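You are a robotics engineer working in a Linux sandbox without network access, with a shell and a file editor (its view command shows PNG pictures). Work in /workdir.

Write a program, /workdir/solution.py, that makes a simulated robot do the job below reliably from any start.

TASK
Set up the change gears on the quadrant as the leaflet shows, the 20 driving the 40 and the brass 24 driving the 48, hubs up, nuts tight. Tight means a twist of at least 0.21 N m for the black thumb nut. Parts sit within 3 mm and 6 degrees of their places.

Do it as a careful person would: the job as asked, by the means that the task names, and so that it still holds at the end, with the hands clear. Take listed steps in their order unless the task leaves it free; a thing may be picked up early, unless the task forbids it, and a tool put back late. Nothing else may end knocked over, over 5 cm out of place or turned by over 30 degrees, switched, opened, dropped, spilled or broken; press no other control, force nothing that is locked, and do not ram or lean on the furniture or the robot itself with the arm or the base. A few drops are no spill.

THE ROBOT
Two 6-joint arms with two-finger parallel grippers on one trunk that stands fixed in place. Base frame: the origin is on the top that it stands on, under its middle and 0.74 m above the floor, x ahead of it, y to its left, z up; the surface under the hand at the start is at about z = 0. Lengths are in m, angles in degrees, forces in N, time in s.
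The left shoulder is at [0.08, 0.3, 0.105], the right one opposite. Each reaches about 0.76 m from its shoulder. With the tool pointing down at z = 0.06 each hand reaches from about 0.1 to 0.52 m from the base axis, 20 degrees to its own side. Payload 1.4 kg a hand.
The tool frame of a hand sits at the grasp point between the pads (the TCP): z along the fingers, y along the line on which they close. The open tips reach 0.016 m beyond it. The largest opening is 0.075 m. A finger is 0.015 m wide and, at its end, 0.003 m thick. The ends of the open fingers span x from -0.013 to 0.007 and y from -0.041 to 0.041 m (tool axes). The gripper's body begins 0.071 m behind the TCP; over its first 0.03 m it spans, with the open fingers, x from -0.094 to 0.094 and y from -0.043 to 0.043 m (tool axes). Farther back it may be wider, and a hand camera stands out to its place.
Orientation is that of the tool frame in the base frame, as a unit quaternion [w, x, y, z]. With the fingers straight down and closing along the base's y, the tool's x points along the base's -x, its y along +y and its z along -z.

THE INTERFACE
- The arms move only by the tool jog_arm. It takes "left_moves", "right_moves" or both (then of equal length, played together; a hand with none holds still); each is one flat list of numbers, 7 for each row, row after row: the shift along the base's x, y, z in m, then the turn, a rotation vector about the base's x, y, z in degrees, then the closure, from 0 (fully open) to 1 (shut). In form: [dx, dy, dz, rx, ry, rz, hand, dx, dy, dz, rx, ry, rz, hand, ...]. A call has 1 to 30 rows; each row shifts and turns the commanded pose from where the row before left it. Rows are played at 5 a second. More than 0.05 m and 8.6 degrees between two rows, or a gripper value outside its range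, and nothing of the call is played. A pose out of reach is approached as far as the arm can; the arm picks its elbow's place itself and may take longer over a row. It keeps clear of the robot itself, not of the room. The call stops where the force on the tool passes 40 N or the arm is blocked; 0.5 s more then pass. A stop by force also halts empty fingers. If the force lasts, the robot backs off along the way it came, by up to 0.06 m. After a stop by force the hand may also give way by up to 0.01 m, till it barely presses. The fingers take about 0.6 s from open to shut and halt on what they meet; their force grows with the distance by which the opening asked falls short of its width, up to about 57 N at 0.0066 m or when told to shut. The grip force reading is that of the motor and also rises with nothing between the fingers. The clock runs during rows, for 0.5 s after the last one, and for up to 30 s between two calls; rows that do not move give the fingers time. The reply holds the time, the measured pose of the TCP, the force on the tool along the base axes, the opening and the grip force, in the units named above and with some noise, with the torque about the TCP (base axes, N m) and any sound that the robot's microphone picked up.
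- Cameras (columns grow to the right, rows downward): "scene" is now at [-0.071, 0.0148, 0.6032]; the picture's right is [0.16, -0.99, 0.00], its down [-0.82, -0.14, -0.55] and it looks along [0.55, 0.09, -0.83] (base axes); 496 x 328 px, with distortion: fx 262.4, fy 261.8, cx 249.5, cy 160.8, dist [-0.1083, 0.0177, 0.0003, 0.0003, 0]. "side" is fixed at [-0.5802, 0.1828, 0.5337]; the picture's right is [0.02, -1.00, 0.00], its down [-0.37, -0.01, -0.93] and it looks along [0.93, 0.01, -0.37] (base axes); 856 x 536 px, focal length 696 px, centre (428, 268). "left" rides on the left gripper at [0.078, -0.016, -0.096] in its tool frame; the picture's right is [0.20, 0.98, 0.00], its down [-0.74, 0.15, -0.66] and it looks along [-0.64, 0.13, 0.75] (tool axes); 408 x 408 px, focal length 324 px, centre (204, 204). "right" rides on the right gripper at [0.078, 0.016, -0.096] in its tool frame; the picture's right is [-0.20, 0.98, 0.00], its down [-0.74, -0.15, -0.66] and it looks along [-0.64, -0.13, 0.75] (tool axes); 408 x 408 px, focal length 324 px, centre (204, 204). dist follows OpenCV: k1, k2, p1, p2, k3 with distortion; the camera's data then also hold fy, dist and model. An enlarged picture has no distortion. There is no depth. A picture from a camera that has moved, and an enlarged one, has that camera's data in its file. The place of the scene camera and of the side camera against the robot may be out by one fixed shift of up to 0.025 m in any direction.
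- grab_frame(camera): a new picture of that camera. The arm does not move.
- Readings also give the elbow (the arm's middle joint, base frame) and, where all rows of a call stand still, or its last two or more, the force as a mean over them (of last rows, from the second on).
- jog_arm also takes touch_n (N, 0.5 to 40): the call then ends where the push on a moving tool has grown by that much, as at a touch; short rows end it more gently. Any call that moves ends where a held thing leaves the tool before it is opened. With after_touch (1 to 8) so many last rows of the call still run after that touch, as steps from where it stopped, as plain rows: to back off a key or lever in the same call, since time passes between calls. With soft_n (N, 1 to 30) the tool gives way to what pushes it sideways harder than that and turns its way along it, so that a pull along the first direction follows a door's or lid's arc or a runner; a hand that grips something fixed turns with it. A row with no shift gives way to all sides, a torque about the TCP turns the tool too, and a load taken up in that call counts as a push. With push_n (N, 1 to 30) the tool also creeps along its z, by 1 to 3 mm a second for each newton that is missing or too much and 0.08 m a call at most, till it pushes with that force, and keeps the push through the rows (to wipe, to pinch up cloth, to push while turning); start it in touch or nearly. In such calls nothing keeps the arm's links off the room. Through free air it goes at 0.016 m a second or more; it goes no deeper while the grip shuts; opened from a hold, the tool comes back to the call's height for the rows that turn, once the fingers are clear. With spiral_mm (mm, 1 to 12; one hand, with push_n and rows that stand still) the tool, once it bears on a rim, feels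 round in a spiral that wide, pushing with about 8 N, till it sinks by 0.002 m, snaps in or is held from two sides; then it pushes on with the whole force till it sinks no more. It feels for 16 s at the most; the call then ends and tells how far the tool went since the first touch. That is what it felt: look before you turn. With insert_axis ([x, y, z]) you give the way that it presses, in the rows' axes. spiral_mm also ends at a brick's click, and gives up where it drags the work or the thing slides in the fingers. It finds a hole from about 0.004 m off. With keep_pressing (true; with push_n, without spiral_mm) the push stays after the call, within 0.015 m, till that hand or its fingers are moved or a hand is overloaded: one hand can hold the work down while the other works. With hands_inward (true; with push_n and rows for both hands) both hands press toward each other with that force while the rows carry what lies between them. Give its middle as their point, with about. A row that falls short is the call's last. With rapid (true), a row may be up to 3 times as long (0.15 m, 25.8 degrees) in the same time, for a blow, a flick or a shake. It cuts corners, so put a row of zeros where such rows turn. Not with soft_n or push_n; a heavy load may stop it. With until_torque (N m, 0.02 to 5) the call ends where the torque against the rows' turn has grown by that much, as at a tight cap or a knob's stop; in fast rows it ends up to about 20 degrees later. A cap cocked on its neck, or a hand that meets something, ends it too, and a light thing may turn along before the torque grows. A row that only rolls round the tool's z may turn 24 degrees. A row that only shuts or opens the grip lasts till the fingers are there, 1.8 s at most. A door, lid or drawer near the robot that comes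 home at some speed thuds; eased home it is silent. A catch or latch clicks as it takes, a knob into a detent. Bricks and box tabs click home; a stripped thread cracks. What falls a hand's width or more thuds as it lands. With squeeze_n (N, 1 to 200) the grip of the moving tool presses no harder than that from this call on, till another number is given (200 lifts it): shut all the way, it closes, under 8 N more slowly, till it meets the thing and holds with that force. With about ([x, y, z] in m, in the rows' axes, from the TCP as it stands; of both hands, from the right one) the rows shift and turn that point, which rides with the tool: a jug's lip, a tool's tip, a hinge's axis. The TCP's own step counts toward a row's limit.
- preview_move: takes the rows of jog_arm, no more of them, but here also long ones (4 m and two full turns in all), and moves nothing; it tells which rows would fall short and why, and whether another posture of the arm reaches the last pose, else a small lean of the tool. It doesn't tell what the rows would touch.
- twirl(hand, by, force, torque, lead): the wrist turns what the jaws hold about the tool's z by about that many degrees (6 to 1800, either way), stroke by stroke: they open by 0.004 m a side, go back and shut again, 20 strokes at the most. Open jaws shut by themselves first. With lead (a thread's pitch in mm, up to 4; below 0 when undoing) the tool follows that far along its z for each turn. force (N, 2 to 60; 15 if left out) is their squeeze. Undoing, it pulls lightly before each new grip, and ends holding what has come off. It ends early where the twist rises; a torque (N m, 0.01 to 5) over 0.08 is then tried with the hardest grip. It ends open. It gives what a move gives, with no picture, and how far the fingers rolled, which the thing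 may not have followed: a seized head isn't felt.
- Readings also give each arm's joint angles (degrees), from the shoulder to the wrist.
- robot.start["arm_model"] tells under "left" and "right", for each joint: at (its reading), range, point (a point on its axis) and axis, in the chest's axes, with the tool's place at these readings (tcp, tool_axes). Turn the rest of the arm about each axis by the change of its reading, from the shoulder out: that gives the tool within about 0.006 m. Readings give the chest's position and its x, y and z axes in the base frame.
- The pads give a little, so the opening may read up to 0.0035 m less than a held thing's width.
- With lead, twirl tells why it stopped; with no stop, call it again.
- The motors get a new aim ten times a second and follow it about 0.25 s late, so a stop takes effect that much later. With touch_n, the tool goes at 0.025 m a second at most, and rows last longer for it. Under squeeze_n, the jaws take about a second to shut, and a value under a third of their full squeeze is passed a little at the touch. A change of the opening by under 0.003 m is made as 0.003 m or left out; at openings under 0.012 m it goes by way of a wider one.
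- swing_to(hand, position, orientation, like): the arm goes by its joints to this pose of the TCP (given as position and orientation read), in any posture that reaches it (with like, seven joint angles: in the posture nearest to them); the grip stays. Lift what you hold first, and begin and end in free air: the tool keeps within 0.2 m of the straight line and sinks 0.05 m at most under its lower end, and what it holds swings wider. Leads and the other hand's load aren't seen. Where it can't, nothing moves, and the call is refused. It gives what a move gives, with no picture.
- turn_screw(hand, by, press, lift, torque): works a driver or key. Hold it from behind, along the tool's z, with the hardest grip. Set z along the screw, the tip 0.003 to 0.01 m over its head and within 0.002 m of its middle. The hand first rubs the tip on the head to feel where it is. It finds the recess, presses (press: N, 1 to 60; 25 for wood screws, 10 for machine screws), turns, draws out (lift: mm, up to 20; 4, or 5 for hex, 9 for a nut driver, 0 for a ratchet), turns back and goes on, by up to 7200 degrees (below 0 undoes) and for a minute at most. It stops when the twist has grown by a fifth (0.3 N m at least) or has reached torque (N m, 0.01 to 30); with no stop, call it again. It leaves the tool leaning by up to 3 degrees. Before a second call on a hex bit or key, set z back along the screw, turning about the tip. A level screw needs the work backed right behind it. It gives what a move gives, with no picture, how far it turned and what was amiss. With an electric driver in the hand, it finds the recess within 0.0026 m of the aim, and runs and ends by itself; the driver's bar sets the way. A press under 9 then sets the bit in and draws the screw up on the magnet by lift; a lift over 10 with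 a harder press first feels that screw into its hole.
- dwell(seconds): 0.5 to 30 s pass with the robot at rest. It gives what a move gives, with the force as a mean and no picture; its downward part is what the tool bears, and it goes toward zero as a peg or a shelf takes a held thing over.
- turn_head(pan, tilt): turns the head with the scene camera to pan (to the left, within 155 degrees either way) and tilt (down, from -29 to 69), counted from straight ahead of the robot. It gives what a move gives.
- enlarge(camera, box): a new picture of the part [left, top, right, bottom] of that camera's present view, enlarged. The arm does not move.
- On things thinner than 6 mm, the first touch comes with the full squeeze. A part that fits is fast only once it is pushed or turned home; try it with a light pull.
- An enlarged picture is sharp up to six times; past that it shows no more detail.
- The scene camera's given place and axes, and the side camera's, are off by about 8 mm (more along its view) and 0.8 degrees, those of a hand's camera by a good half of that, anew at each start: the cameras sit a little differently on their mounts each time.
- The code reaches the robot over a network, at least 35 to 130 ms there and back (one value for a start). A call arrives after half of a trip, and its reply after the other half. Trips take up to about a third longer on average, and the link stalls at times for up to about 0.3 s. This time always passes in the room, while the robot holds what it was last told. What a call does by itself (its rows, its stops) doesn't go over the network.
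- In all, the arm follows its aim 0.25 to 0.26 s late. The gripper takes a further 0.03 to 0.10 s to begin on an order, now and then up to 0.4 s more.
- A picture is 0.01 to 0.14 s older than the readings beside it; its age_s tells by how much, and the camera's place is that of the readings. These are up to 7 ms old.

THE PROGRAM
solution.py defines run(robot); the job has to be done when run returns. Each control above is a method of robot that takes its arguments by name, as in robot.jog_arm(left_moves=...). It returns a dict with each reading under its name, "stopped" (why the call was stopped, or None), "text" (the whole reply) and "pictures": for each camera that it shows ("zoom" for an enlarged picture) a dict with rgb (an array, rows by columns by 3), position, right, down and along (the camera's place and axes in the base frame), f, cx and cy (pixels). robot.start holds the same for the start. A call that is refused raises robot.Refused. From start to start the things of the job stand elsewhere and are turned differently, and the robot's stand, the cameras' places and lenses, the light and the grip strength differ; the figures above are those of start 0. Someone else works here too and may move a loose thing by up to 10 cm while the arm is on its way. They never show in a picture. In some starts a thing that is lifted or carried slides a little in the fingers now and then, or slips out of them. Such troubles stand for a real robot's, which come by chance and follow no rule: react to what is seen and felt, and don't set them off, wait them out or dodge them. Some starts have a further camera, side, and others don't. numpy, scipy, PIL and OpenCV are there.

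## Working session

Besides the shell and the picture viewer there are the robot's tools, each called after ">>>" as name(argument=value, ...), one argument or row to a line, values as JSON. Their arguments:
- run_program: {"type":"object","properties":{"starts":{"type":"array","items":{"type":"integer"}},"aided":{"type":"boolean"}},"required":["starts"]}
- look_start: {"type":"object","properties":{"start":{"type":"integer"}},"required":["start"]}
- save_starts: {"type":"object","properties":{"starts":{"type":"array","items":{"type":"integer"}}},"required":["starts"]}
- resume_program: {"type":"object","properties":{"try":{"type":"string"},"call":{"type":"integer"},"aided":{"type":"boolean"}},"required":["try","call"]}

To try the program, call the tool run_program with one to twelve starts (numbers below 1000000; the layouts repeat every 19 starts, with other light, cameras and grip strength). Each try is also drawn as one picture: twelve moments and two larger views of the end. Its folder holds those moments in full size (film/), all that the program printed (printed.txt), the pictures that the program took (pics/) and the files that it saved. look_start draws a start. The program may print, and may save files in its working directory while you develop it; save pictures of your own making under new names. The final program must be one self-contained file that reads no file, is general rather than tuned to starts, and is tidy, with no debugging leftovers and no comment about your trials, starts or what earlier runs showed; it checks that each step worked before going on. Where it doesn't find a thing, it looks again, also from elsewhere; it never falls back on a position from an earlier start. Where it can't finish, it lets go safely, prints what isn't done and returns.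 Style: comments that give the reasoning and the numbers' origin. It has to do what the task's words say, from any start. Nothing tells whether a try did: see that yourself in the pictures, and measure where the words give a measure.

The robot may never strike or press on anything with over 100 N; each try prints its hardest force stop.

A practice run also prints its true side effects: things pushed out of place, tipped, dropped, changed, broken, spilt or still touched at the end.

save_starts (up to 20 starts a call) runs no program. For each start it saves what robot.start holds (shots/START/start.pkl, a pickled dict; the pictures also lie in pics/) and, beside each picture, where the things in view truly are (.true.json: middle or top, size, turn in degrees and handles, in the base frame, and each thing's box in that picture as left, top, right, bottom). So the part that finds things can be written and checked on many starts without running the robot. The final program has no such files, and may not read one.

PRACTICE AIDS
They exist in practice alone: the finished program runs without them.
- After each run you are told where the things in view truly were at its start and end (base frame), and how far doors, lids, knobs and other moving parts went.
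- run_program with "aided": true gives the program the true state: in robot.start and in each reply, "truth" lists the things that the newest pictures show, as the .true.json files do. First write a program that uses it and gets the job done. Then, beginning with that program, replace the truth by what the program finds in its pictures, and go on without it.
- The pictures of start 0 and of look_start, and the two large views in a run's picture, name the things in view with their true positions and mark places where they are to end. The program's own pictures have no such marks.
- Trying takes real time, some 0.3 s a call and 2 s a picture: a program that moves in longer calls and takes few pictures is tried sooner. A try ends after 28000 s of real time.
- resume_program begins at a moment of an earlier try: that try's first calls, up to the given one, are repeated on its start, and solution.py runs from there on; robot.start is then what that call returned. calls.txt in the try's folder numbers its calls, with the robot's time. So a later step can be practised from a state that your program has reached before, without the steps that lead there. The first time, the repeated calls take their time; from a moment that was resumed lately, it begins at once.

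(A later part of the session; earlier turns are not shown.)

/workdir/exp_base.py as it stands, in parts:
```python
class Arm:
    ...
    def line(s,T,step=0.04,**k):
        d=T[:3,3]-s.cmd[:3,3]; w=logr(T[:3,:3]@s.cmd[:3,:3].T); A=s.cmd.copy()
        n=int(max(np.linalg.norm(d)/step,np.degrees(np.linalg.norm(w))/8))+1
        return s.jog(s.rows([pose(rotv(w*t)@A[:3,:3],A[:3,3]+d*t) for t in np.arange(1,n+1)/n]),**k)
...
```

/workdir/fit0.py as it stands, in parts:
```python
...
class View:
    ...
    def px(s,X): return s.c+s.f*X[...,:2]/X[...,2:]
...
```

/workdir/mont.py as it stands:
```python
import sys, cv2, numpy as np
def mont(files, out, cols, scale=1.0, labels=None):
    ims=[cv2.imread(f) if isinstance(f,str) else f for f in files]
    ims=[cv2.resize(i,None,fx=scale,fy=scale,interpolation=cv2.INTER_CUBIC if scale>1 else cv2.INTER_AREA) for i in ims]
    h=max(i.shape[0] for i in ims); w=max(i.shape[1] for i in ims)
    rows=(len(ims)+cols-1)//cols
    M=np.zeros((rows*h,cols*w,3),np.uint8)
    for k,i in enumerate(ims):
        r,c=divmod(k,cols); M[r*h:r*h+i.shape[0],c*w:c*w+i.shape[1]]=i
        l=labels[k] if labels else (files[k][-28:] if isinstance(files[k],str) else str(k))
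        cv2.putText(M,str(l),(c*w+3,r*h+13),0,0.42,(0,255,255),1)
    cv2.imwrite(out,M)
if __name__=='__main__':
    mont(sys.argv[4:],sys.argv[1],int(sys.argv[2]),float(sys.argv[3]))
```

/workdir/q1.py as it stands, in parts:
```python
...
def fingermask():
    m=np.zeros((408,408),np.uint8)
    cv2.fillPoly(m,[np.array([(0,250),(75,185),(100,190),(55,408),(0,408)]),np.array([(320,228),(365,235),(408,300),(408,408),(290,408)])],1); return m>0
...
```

View /workdir/my/m1.png

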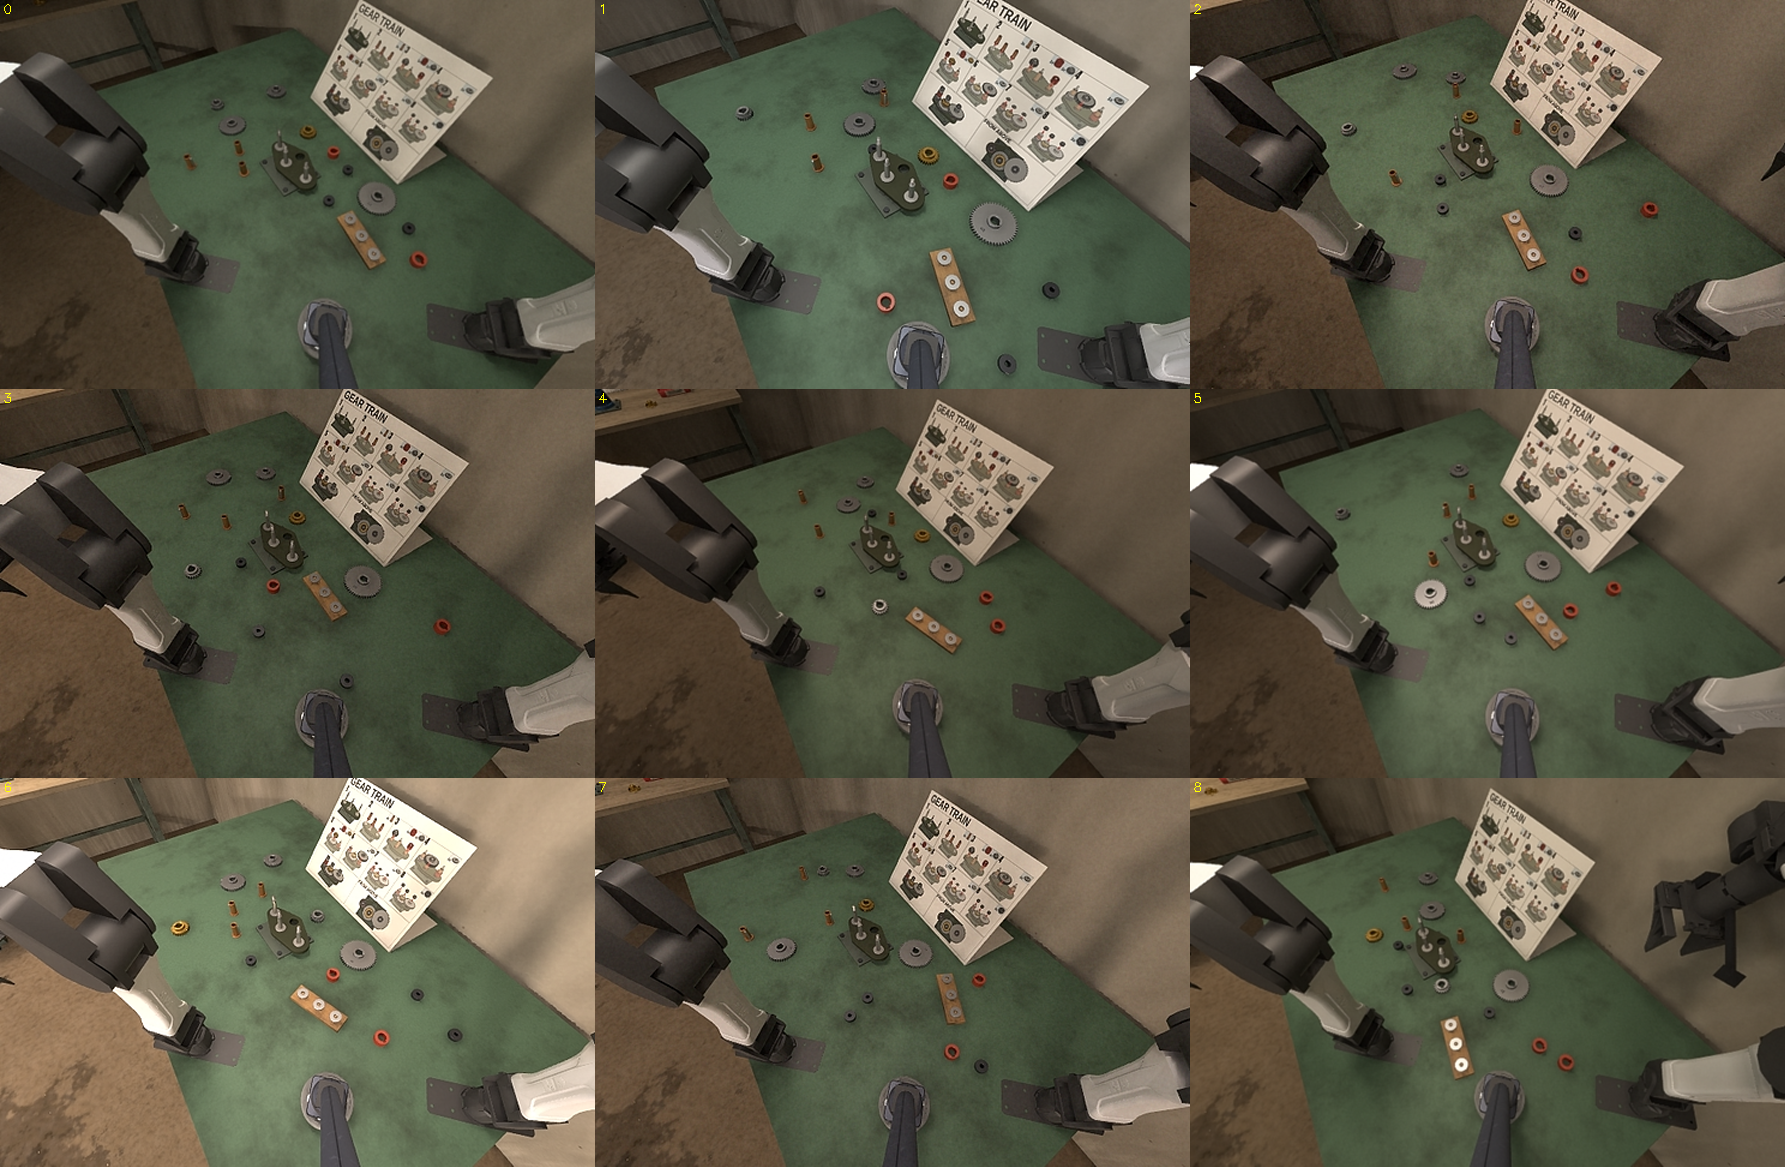

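View /workdir/runs/008_start9/film.png

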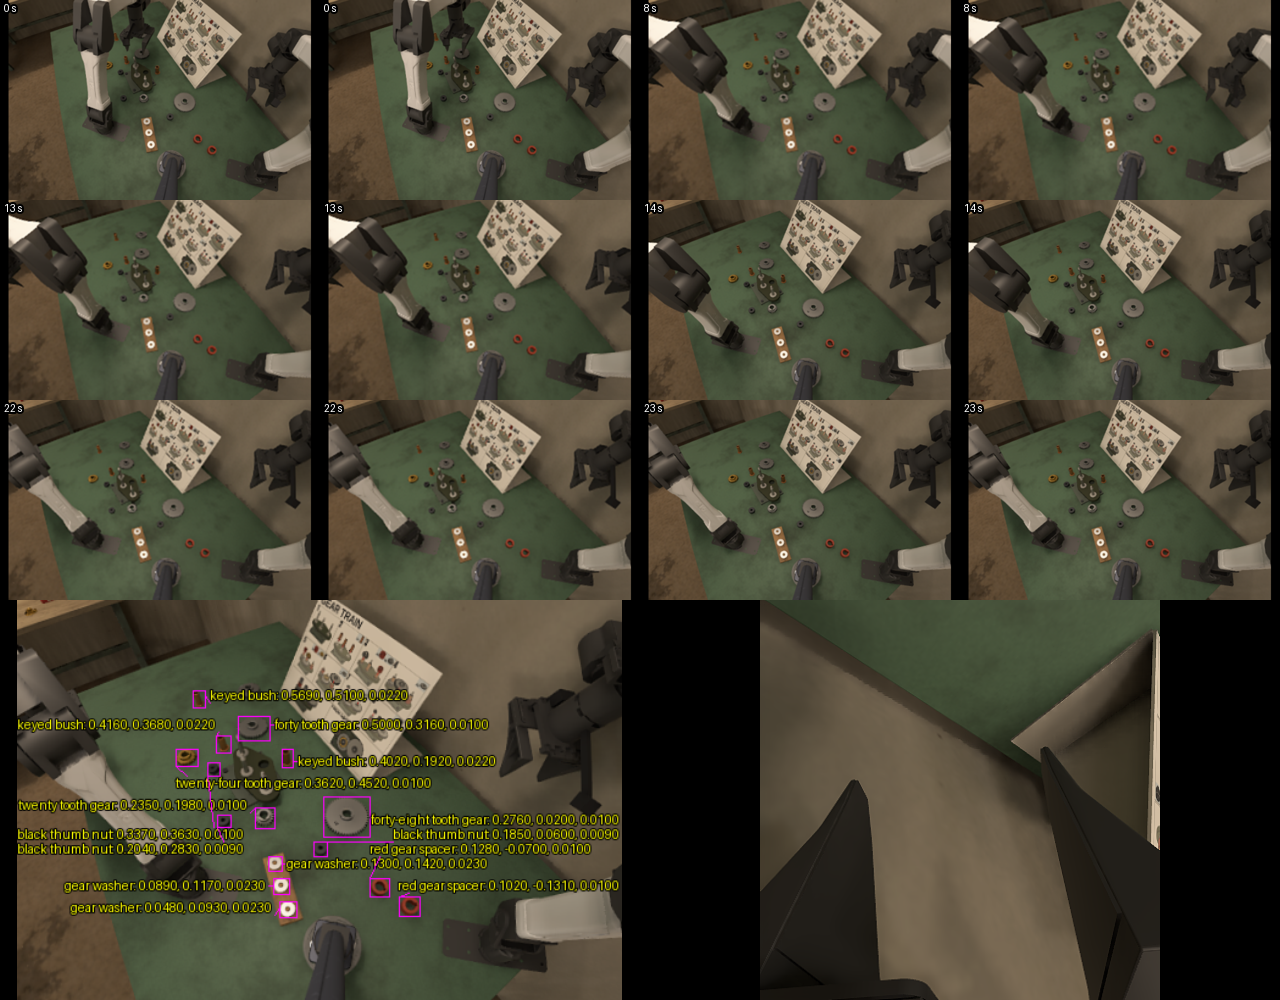

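```bash
cd /workdir
python3 -c "
import pickle,numpy as np
np.set_printoptions(linewidth=250,suppress=True)
for s in (7,8):
  P,tr,log=pickle.load(open(f'runs/008_start{s}/head.pkl','rb')); print(len(tr))
  for j in range(6):
    L=[l for l in log if l[0]==j]; c=np.degrees([l[1][j] for l in L]); m=np.degrees([l[2][j] for l in L]); print(j,(c-m).round(2))
  print(np.degrees([l[2]-l[1] for l in log[21::22]]).round(2))
print([(p['f'],p['cx'],p['cy'],p['rgb'].shape) for p in P[:4]], P[1]['along'],P[5]['along'])
"
```

```text
15
0 [ 0.04  0.14  0.17  0.17  0.18  0.28  0.1  -0.03 -0.17 -0.13 -0.07 -0.18 -0.31 -0.2  -0.25 -0.09  0.11  0.21  0.35  0.16  0.26  0.21]
1 [-0.03 -0.31 -0.07  0.13  0.03 -0.26 -0.59 -0.76 -0.6  -0.83 -0.87 -0.79 -1.02 -0.99 -0.96 -0.76 -0.37 -0.18  0.01 -0.17  0.11 -0.14]
2 [ 0.33  0.53 -0.04 -0.23  0.1   0.01  0.08  0.19  0.32 -0.35  0.48  0.33 -0.   -0.15  0.33  0.54  0.21  0.47  0.06  0.13 -0.29 -0.12]
3 [ 0.71  0.64  0.63  0.94  0.39  0.95  0.09  0.45 -0.02  0.26  0.4   0.34  0.27  0.45  0.46  0.39  0.52  0.28  0.82  0.71  0.46  0.29]
4 [ 0.19  0.08  0.17  0.1   0.2   0.11 -0.31 -0.24 -0.1  -0.08 -0.63 -0.26 -0.17 -0.2  -0.09 -0.66 -0.11  0.05  0.02  0.4  -0.01  0.01]
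5 [ 0.3   0.51  0.2   0.3   0.21  0.22 -0.26 -0.23 -0.15 -0.34 -0.53 -0.24 -0.19 -0.28 -0.23 -0.55 -0.01  0.08  0.3   0.17  0.28  0.2 ]
[[-0.21  0.36 -0.34 -0.26  0.08  0.01]
 [-0.03  0.14 -0.26 -0.37  0.09  0.2 ]
 [-0.08  0.25  0.12 -0.86  0.16  0.21]
 [-0.07  0.37 -0.36 -0.29  0.28  0.17]
 [-0.01  0.41 -0.22 -0.11 -0.01 -0.1 ]
 [-0.09  0.3  -0.37 -0.3  -0.   -0.2 ]]
15
0 [-0.06  0.08  0.08  0.11  0.1   0.13  0.03 -0.05 -0.3  -0.23 -0.26 -0.22 -0.25 -0.32 -0.16 -0.25 -0.1  -0.06  0.06  0.17  0.1   0.19]
1 [ 0.22 -0.12  0.19 -0.11  0.19 -0.18 -0.46 -0.6  -0.54 -0.7  -0.51 -0.86 -0.79 -0.99 -0.8  -0.76 -0.43 -0.17  0.07  0.06 -0.1   0.09]
2 [ 0.06  0.33  0.14 -0.04 -0.03  0.25 -0.12  0.38  0.21  0.29  0.06 -0.01  0.04 -0.1   0.18  0.4   0.56  0.19  0.07  0.3   0.16 -0.26]
3 [ 0.67  0.11 -0.18 -0.16 -0.09 -0.03  0.04 -0.09 -0.14 -0.41 -0.59 -0.65 -0.41 -0.24 -0.34 -0.57 -0.02  0.34  0.21 -0.08  0.54  0.02]
4 [-0.16  0.39  0.15  0.23  0.22  0.32 -0.2   0.01 -0.02 -0.1  -0.19 -0.18 -0.28 -0.28 -0.39 -0.41 -0.07 -0.03  0.11  0.19  0.29  0.21]
5 [-0.    0.17 -0.26 -0.02  0.16  0.28 -0.2  -0.39 -0.48 -0.47 -0.33 -0.41 -0.35 -0.2  -0.47 -0.12 -0.27  0.08 -0.04  0.22  0.22 -0.14]
[[-0.19  0.13 -0.16  0.09  0.16  0.14]
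 [ 0.02 -0.09 -0.05 -0.03  0.14  0.15]
 [-0.02  0.19  0.26 -0.38  0.2   0.28]
 [ 0.05  0.23 -0.05 -0.02  0.12  0.17]
 [ 0.06  0.32 -0.33  0.21 -0.21  0.11]
 [-0.17  0.2  -0.27  0.06 -0.08  0.14]]
[(253.5, 249.5, 160.8, (328, 496, 3)), (214.7, 250.0, 159.0, (324, 496, 3)), (685.1, 788.8, 507.4, (324, 496, 3)), (762.0, 445.3, 524.0, (324, 496, 3))] [ 0.5336  0.1135 -0.8381] [ 0.5336  0.1135 -0.8381]
```

```bash
cd /workdir; cat > t5.py <<'E'
import pickle,numpy as np,cv2
from mont import mont
def stitch(P,f=760):
    k=f/P[1]['f']; size=(int(496*k),int(324*k)); c=np.array([P[1]['cx'],P[1]['cy']])*k
    out=np.zeros((size[1],size[0],3),np.uint8)
    for p in P[1:]:
        s=f/p['f']; t=c-.5-s*(np.array([p['cx'],p['cy']])-.5)
        cv2.warpAffine(p['rgb'],np.array([[s,0,t[0]],[0,s,t[1]]]),size,out,cv2.INTER_LINEAR,cv2.BORDER_TRANSPARENT)
    return dict(P[1],rgb=out,f=f,cx=c[0],cy=c[1])
if __name__=='__main__':
  ims=[];hs=[]
  for s in (0,2,3,7):
    P,tr,log=pickle.load(open(f'runs/008_start{s}/head.pkl','rb')); im=stitch(P)['rgb'][100:1050,350:1450]
    L=np.log(cv2.GaussianBlur(im.astype(np.float32),(0,0),1.2)+3); a=L[...,0]-L[...,1]; b=L[...,2]-L[...,1]
    m=a<-0.1; a0,b0=np.median(a[m]),np.median(b[m]); print(a0,b0,np.median(L[m],0))
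    vis=np.dstack([128+(b-b0)*250,128+(L[...,1]-np.median(L[m][:,1]))*60,60+(a-a0)*200]).clip(0,255).astype(np.uint8)
    ims+=[im[:,:,::-1].copy(),vis]
  mont(ims[2:6],'my/m1.png',2,0.9)
E
python3 t5.py
```

```text
-0.18913317 -0.2901473 [4.4087152 4.5944123 4.3073654]
-0.13374758 -0.29950047 [4.4173737 4.5476594 4.2502465]
-0.14457226 -0.3054309 [4.2437067 4.386098  4.0822825]
-0.14021683 -0.28043985 [4.7510743 4.8898253 4.6119113]
```

View /workdir/my/m1.png

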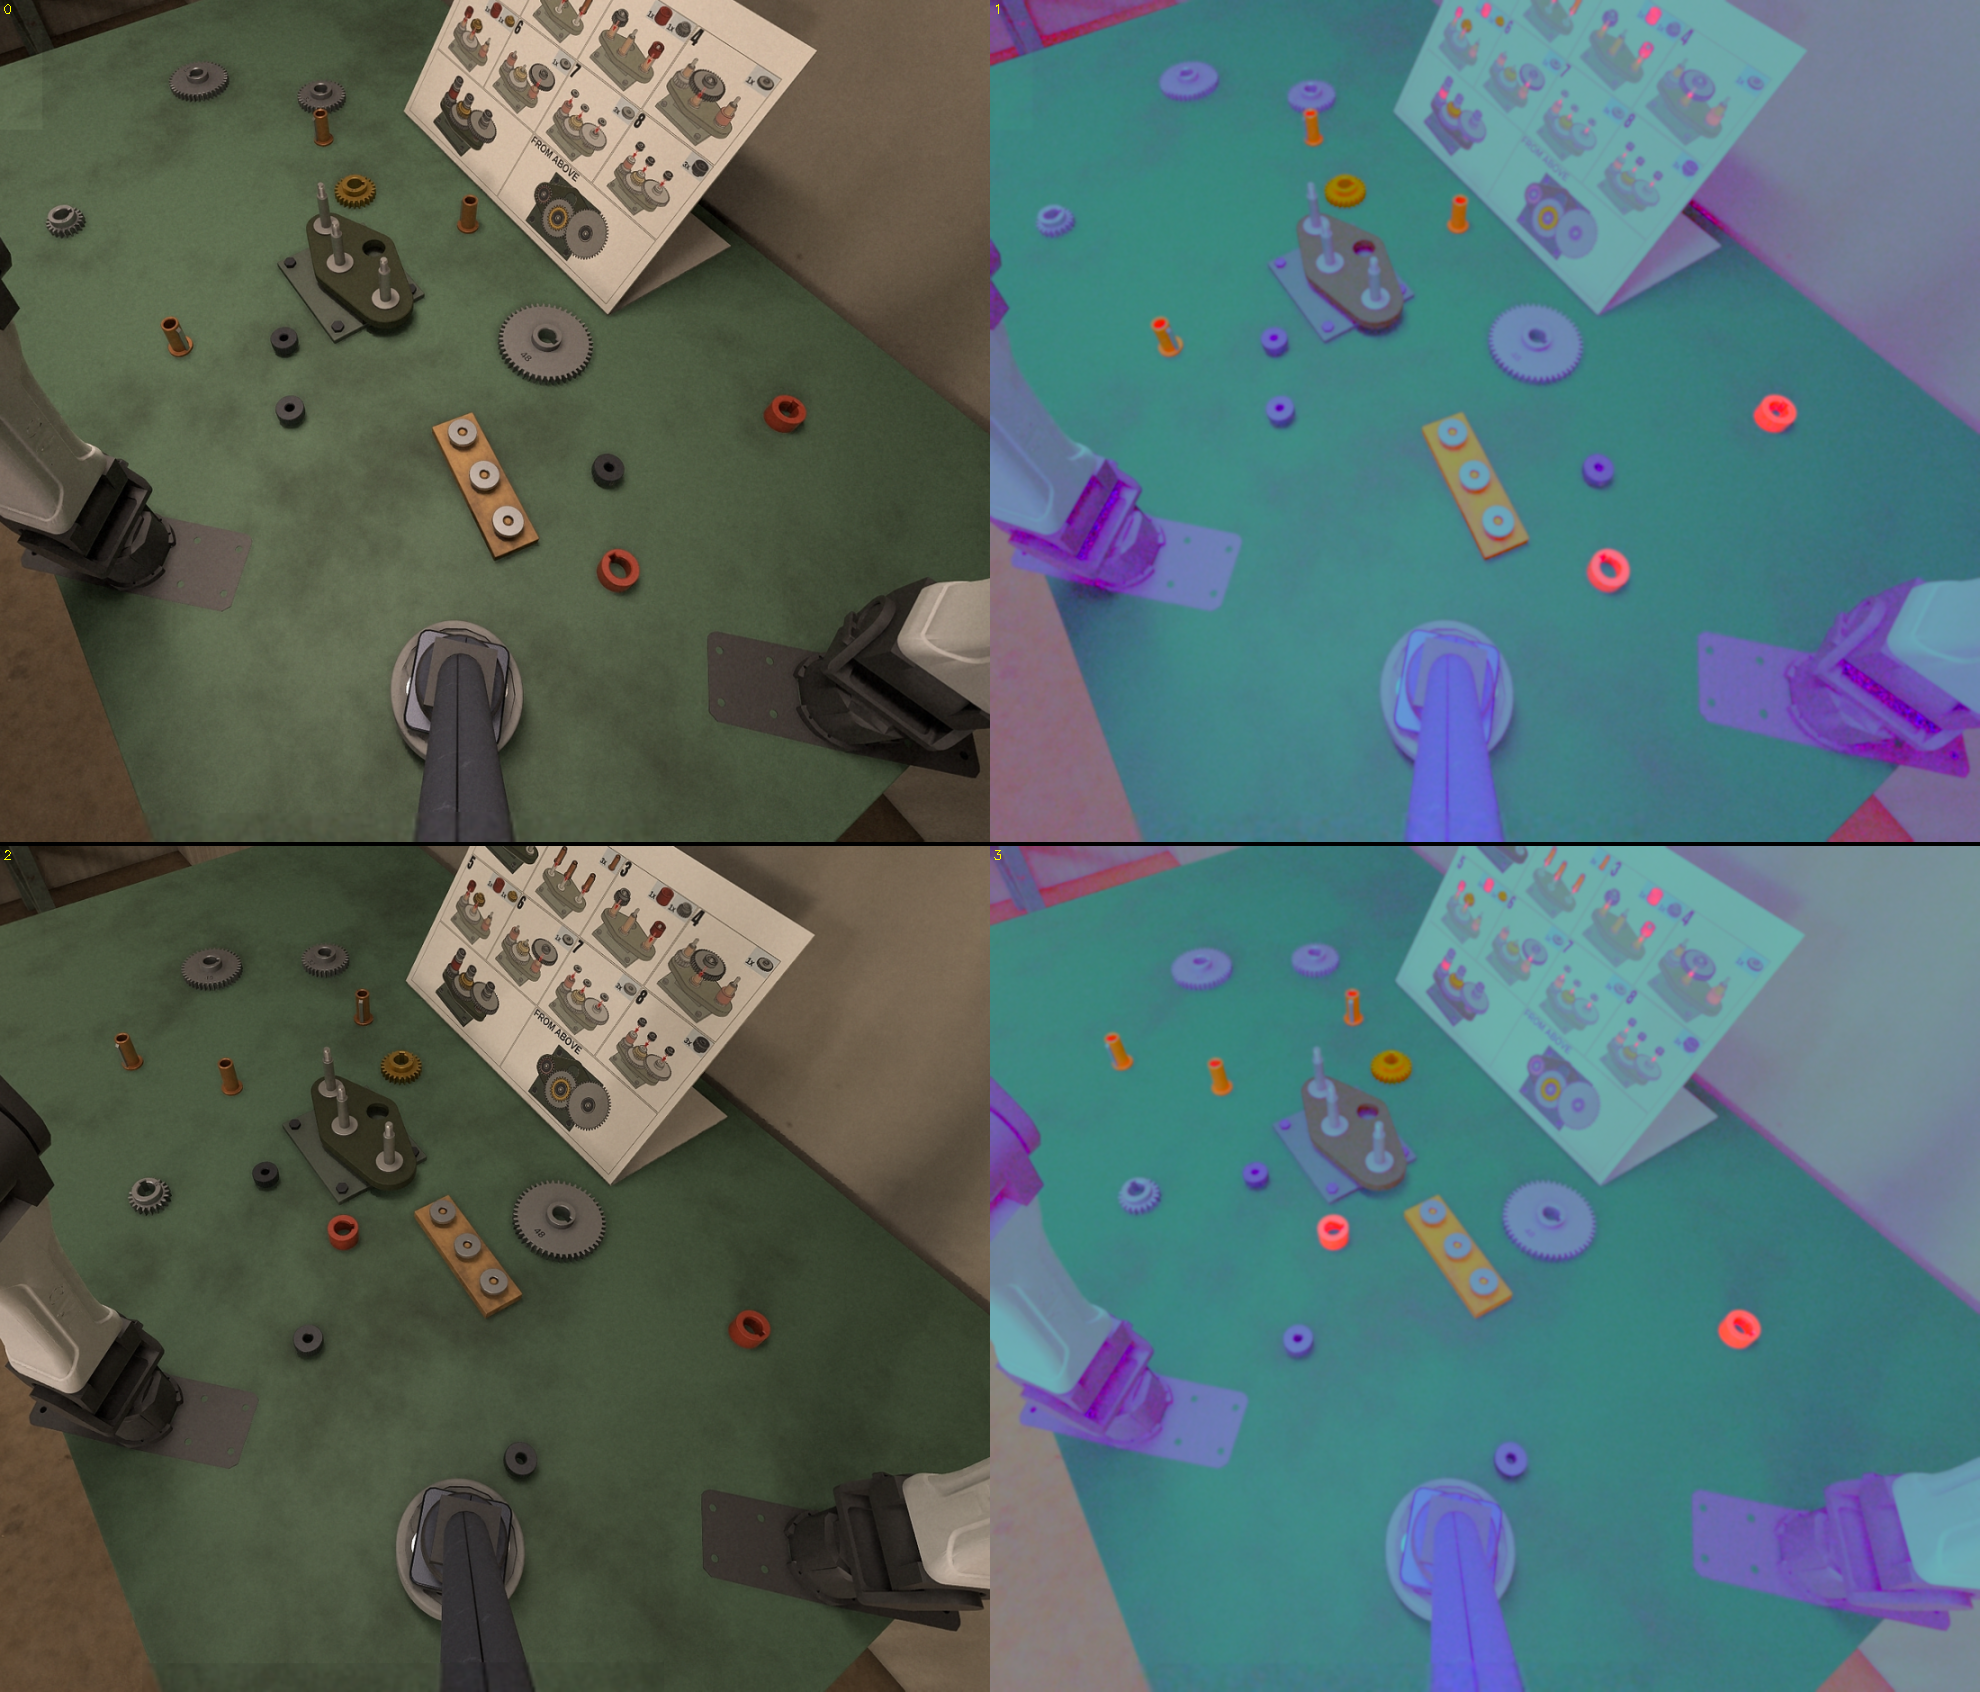

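```bash
cd /workdir; cat > t6.py <<'E'
from q1 import *
st,log=pickle.load(open('runs/006_start0/log.pkl','rb')); V=[View(l['pic']) for l in log[:22]]; Ts,d=pickle.load(open('my/q0.pkl','rb')); print(d)
k=3; X,Y=np.meshgrid(np.arange(-120,110,1/k),np.arange(90,-110,-1/k))
def warp(i,z):
    v=V[i];T=Ts[i]; P=np.stack([X,Y,0*X+z],-1)@T[:3,:3].T+T[:3,3]; u=v.px(P).astype(np.float32)
    im=v.rgb[:,:,::-1].astype(np.float32).copy(); im[fingermask()]=np.nan
    return cv2.remap(im,u[...,0],u[...,1],cv2.INTER_LINEAR,borderValue=(np.nan,)*3)
import warnings; warnings.simplefilter('ignore')
ims=[]
for z in (-1,-2,-3,-26,-29,-32):
    im=np.nan_to_num(np.nanmedian([warp(i,z) for i in range(22)],0)); im=(255*(im/160).clip(0,1)**.6).astype(np.uint8)
    for x in range(-100,101,50): cv2.line(im,((x+120)*k,0),((x+120)*k,600),(255,200,0) if x else (0,0,255),1); cv2.line(im,(0,(90-x)*k),(700,(90-x)*k),(255,200,0) if x else (0,0,255),1)
    ims.append(im)
mont(ims,'my/m1.png',3)
E
python3 t6.py; cat > t7.py <<'E'
from t5 import *
P,tr,log=pickle.load(open(f'runs/008_start2/head.pkl','rb'))
import json
for s in (0,1,2,3,5,6,7,8,9):
    P,tr,log=pickle.load(open(f'runs/008_start{s}/head.pkl','rb')); v=stitch(P); im=v['rgb']
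    L=np.log(cv2.GaussianBlur(im.astype(np.float32),(0,0),1.2)+3); a=L[...,0]-L[...,1]; b=L[...,2]-L[...,1]
    m=a<np.percentile(a,25); a0,b0=np.median(a[m]),np.median(b[m]); 
    H=np.zeros((400,500),np.float32) if s==0 else H
    u=np.clip(((a-a0+.3)*250).astype(int),0,499); w=np.clip(((b-b0+1.1)*250).astype(int),0,399); g=np.hypot(cv2.Sobel(a,5,1,0),cv2.Sobel(a,5,0,1))+np.hypot(cv2.Sobel(b,5,1,0),cv2.Sobel(b,5,0,1))<.45
    R=np.array([v['right'],v['down'],v['along']]); yy,xx=np.mgrid[:im.shape[0],:im.shape[1]]; D=np.dstack([(xx-v['cx'])/v['f'],(yy-v['cy'])/v['f'],1+0*xx])@R; G=v['position']-D*(v['position'][2]/D[...,2:])
    ok=g&(G[...,0]>.1)&(G[...,0]*.7-G[...,1]*.7<.28)&(G[...,1]<.15+G[...,0]*.6)&(G[...,0]<.75)
    np.add.at(H,(w[ok],u[ok]),1); print(round(a0,2),round(b0,2),end=' | ')
im=cv2.applyColorMap((np.log1p(H)*30).clip(0,255).astype(np.uint8),cv2.COLORMAP_JET); im=cv2.resize(im,None,fx=2,fy=2)
for t in np.arange(-1,1.8,.2): cv2.line(im,(int((t+.3)*500),0),(int((t+.3)*500),800),(255,255,255) if abs(t)<.01 else (120,120,120),1); cv2.line(im,(0,int((t+1.1)*500)),(1000,int((t+1.1)*500)),(255,255,255) if abs(t)<.01 else (120,120,120),1)
cv2.imwrite('my/m2.png',im)
E
python3 t7.py
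```

```text
{'ab': 60, 'cx': np.float64(-63.98603059168881), 'cy': np.float64(-32.655452732933455), 'rc': np.float64(14.885099803743836), 'zc': np.float64(-0.7507806348553467), 'zb': np.float64(-0.750701408072507), 'rs': np.float64(5.947340090546126), 'zs': np.float64(43.385948687508126), 'rt': np.float64(3.9535427419384352), 'zt': np.float64(60.02942949581792), 'rtt': np.float64(2.902739070153891)}
-0.2 -0.3 | -0.22 -0.25 | -0.14 -0.3 | -0.15 -0.31 | -0.13 -0.33 | -0.15 -0.31 | -0.15 -0.29 | -0.15 -0.3 | -0.16 -0.33 | 
```

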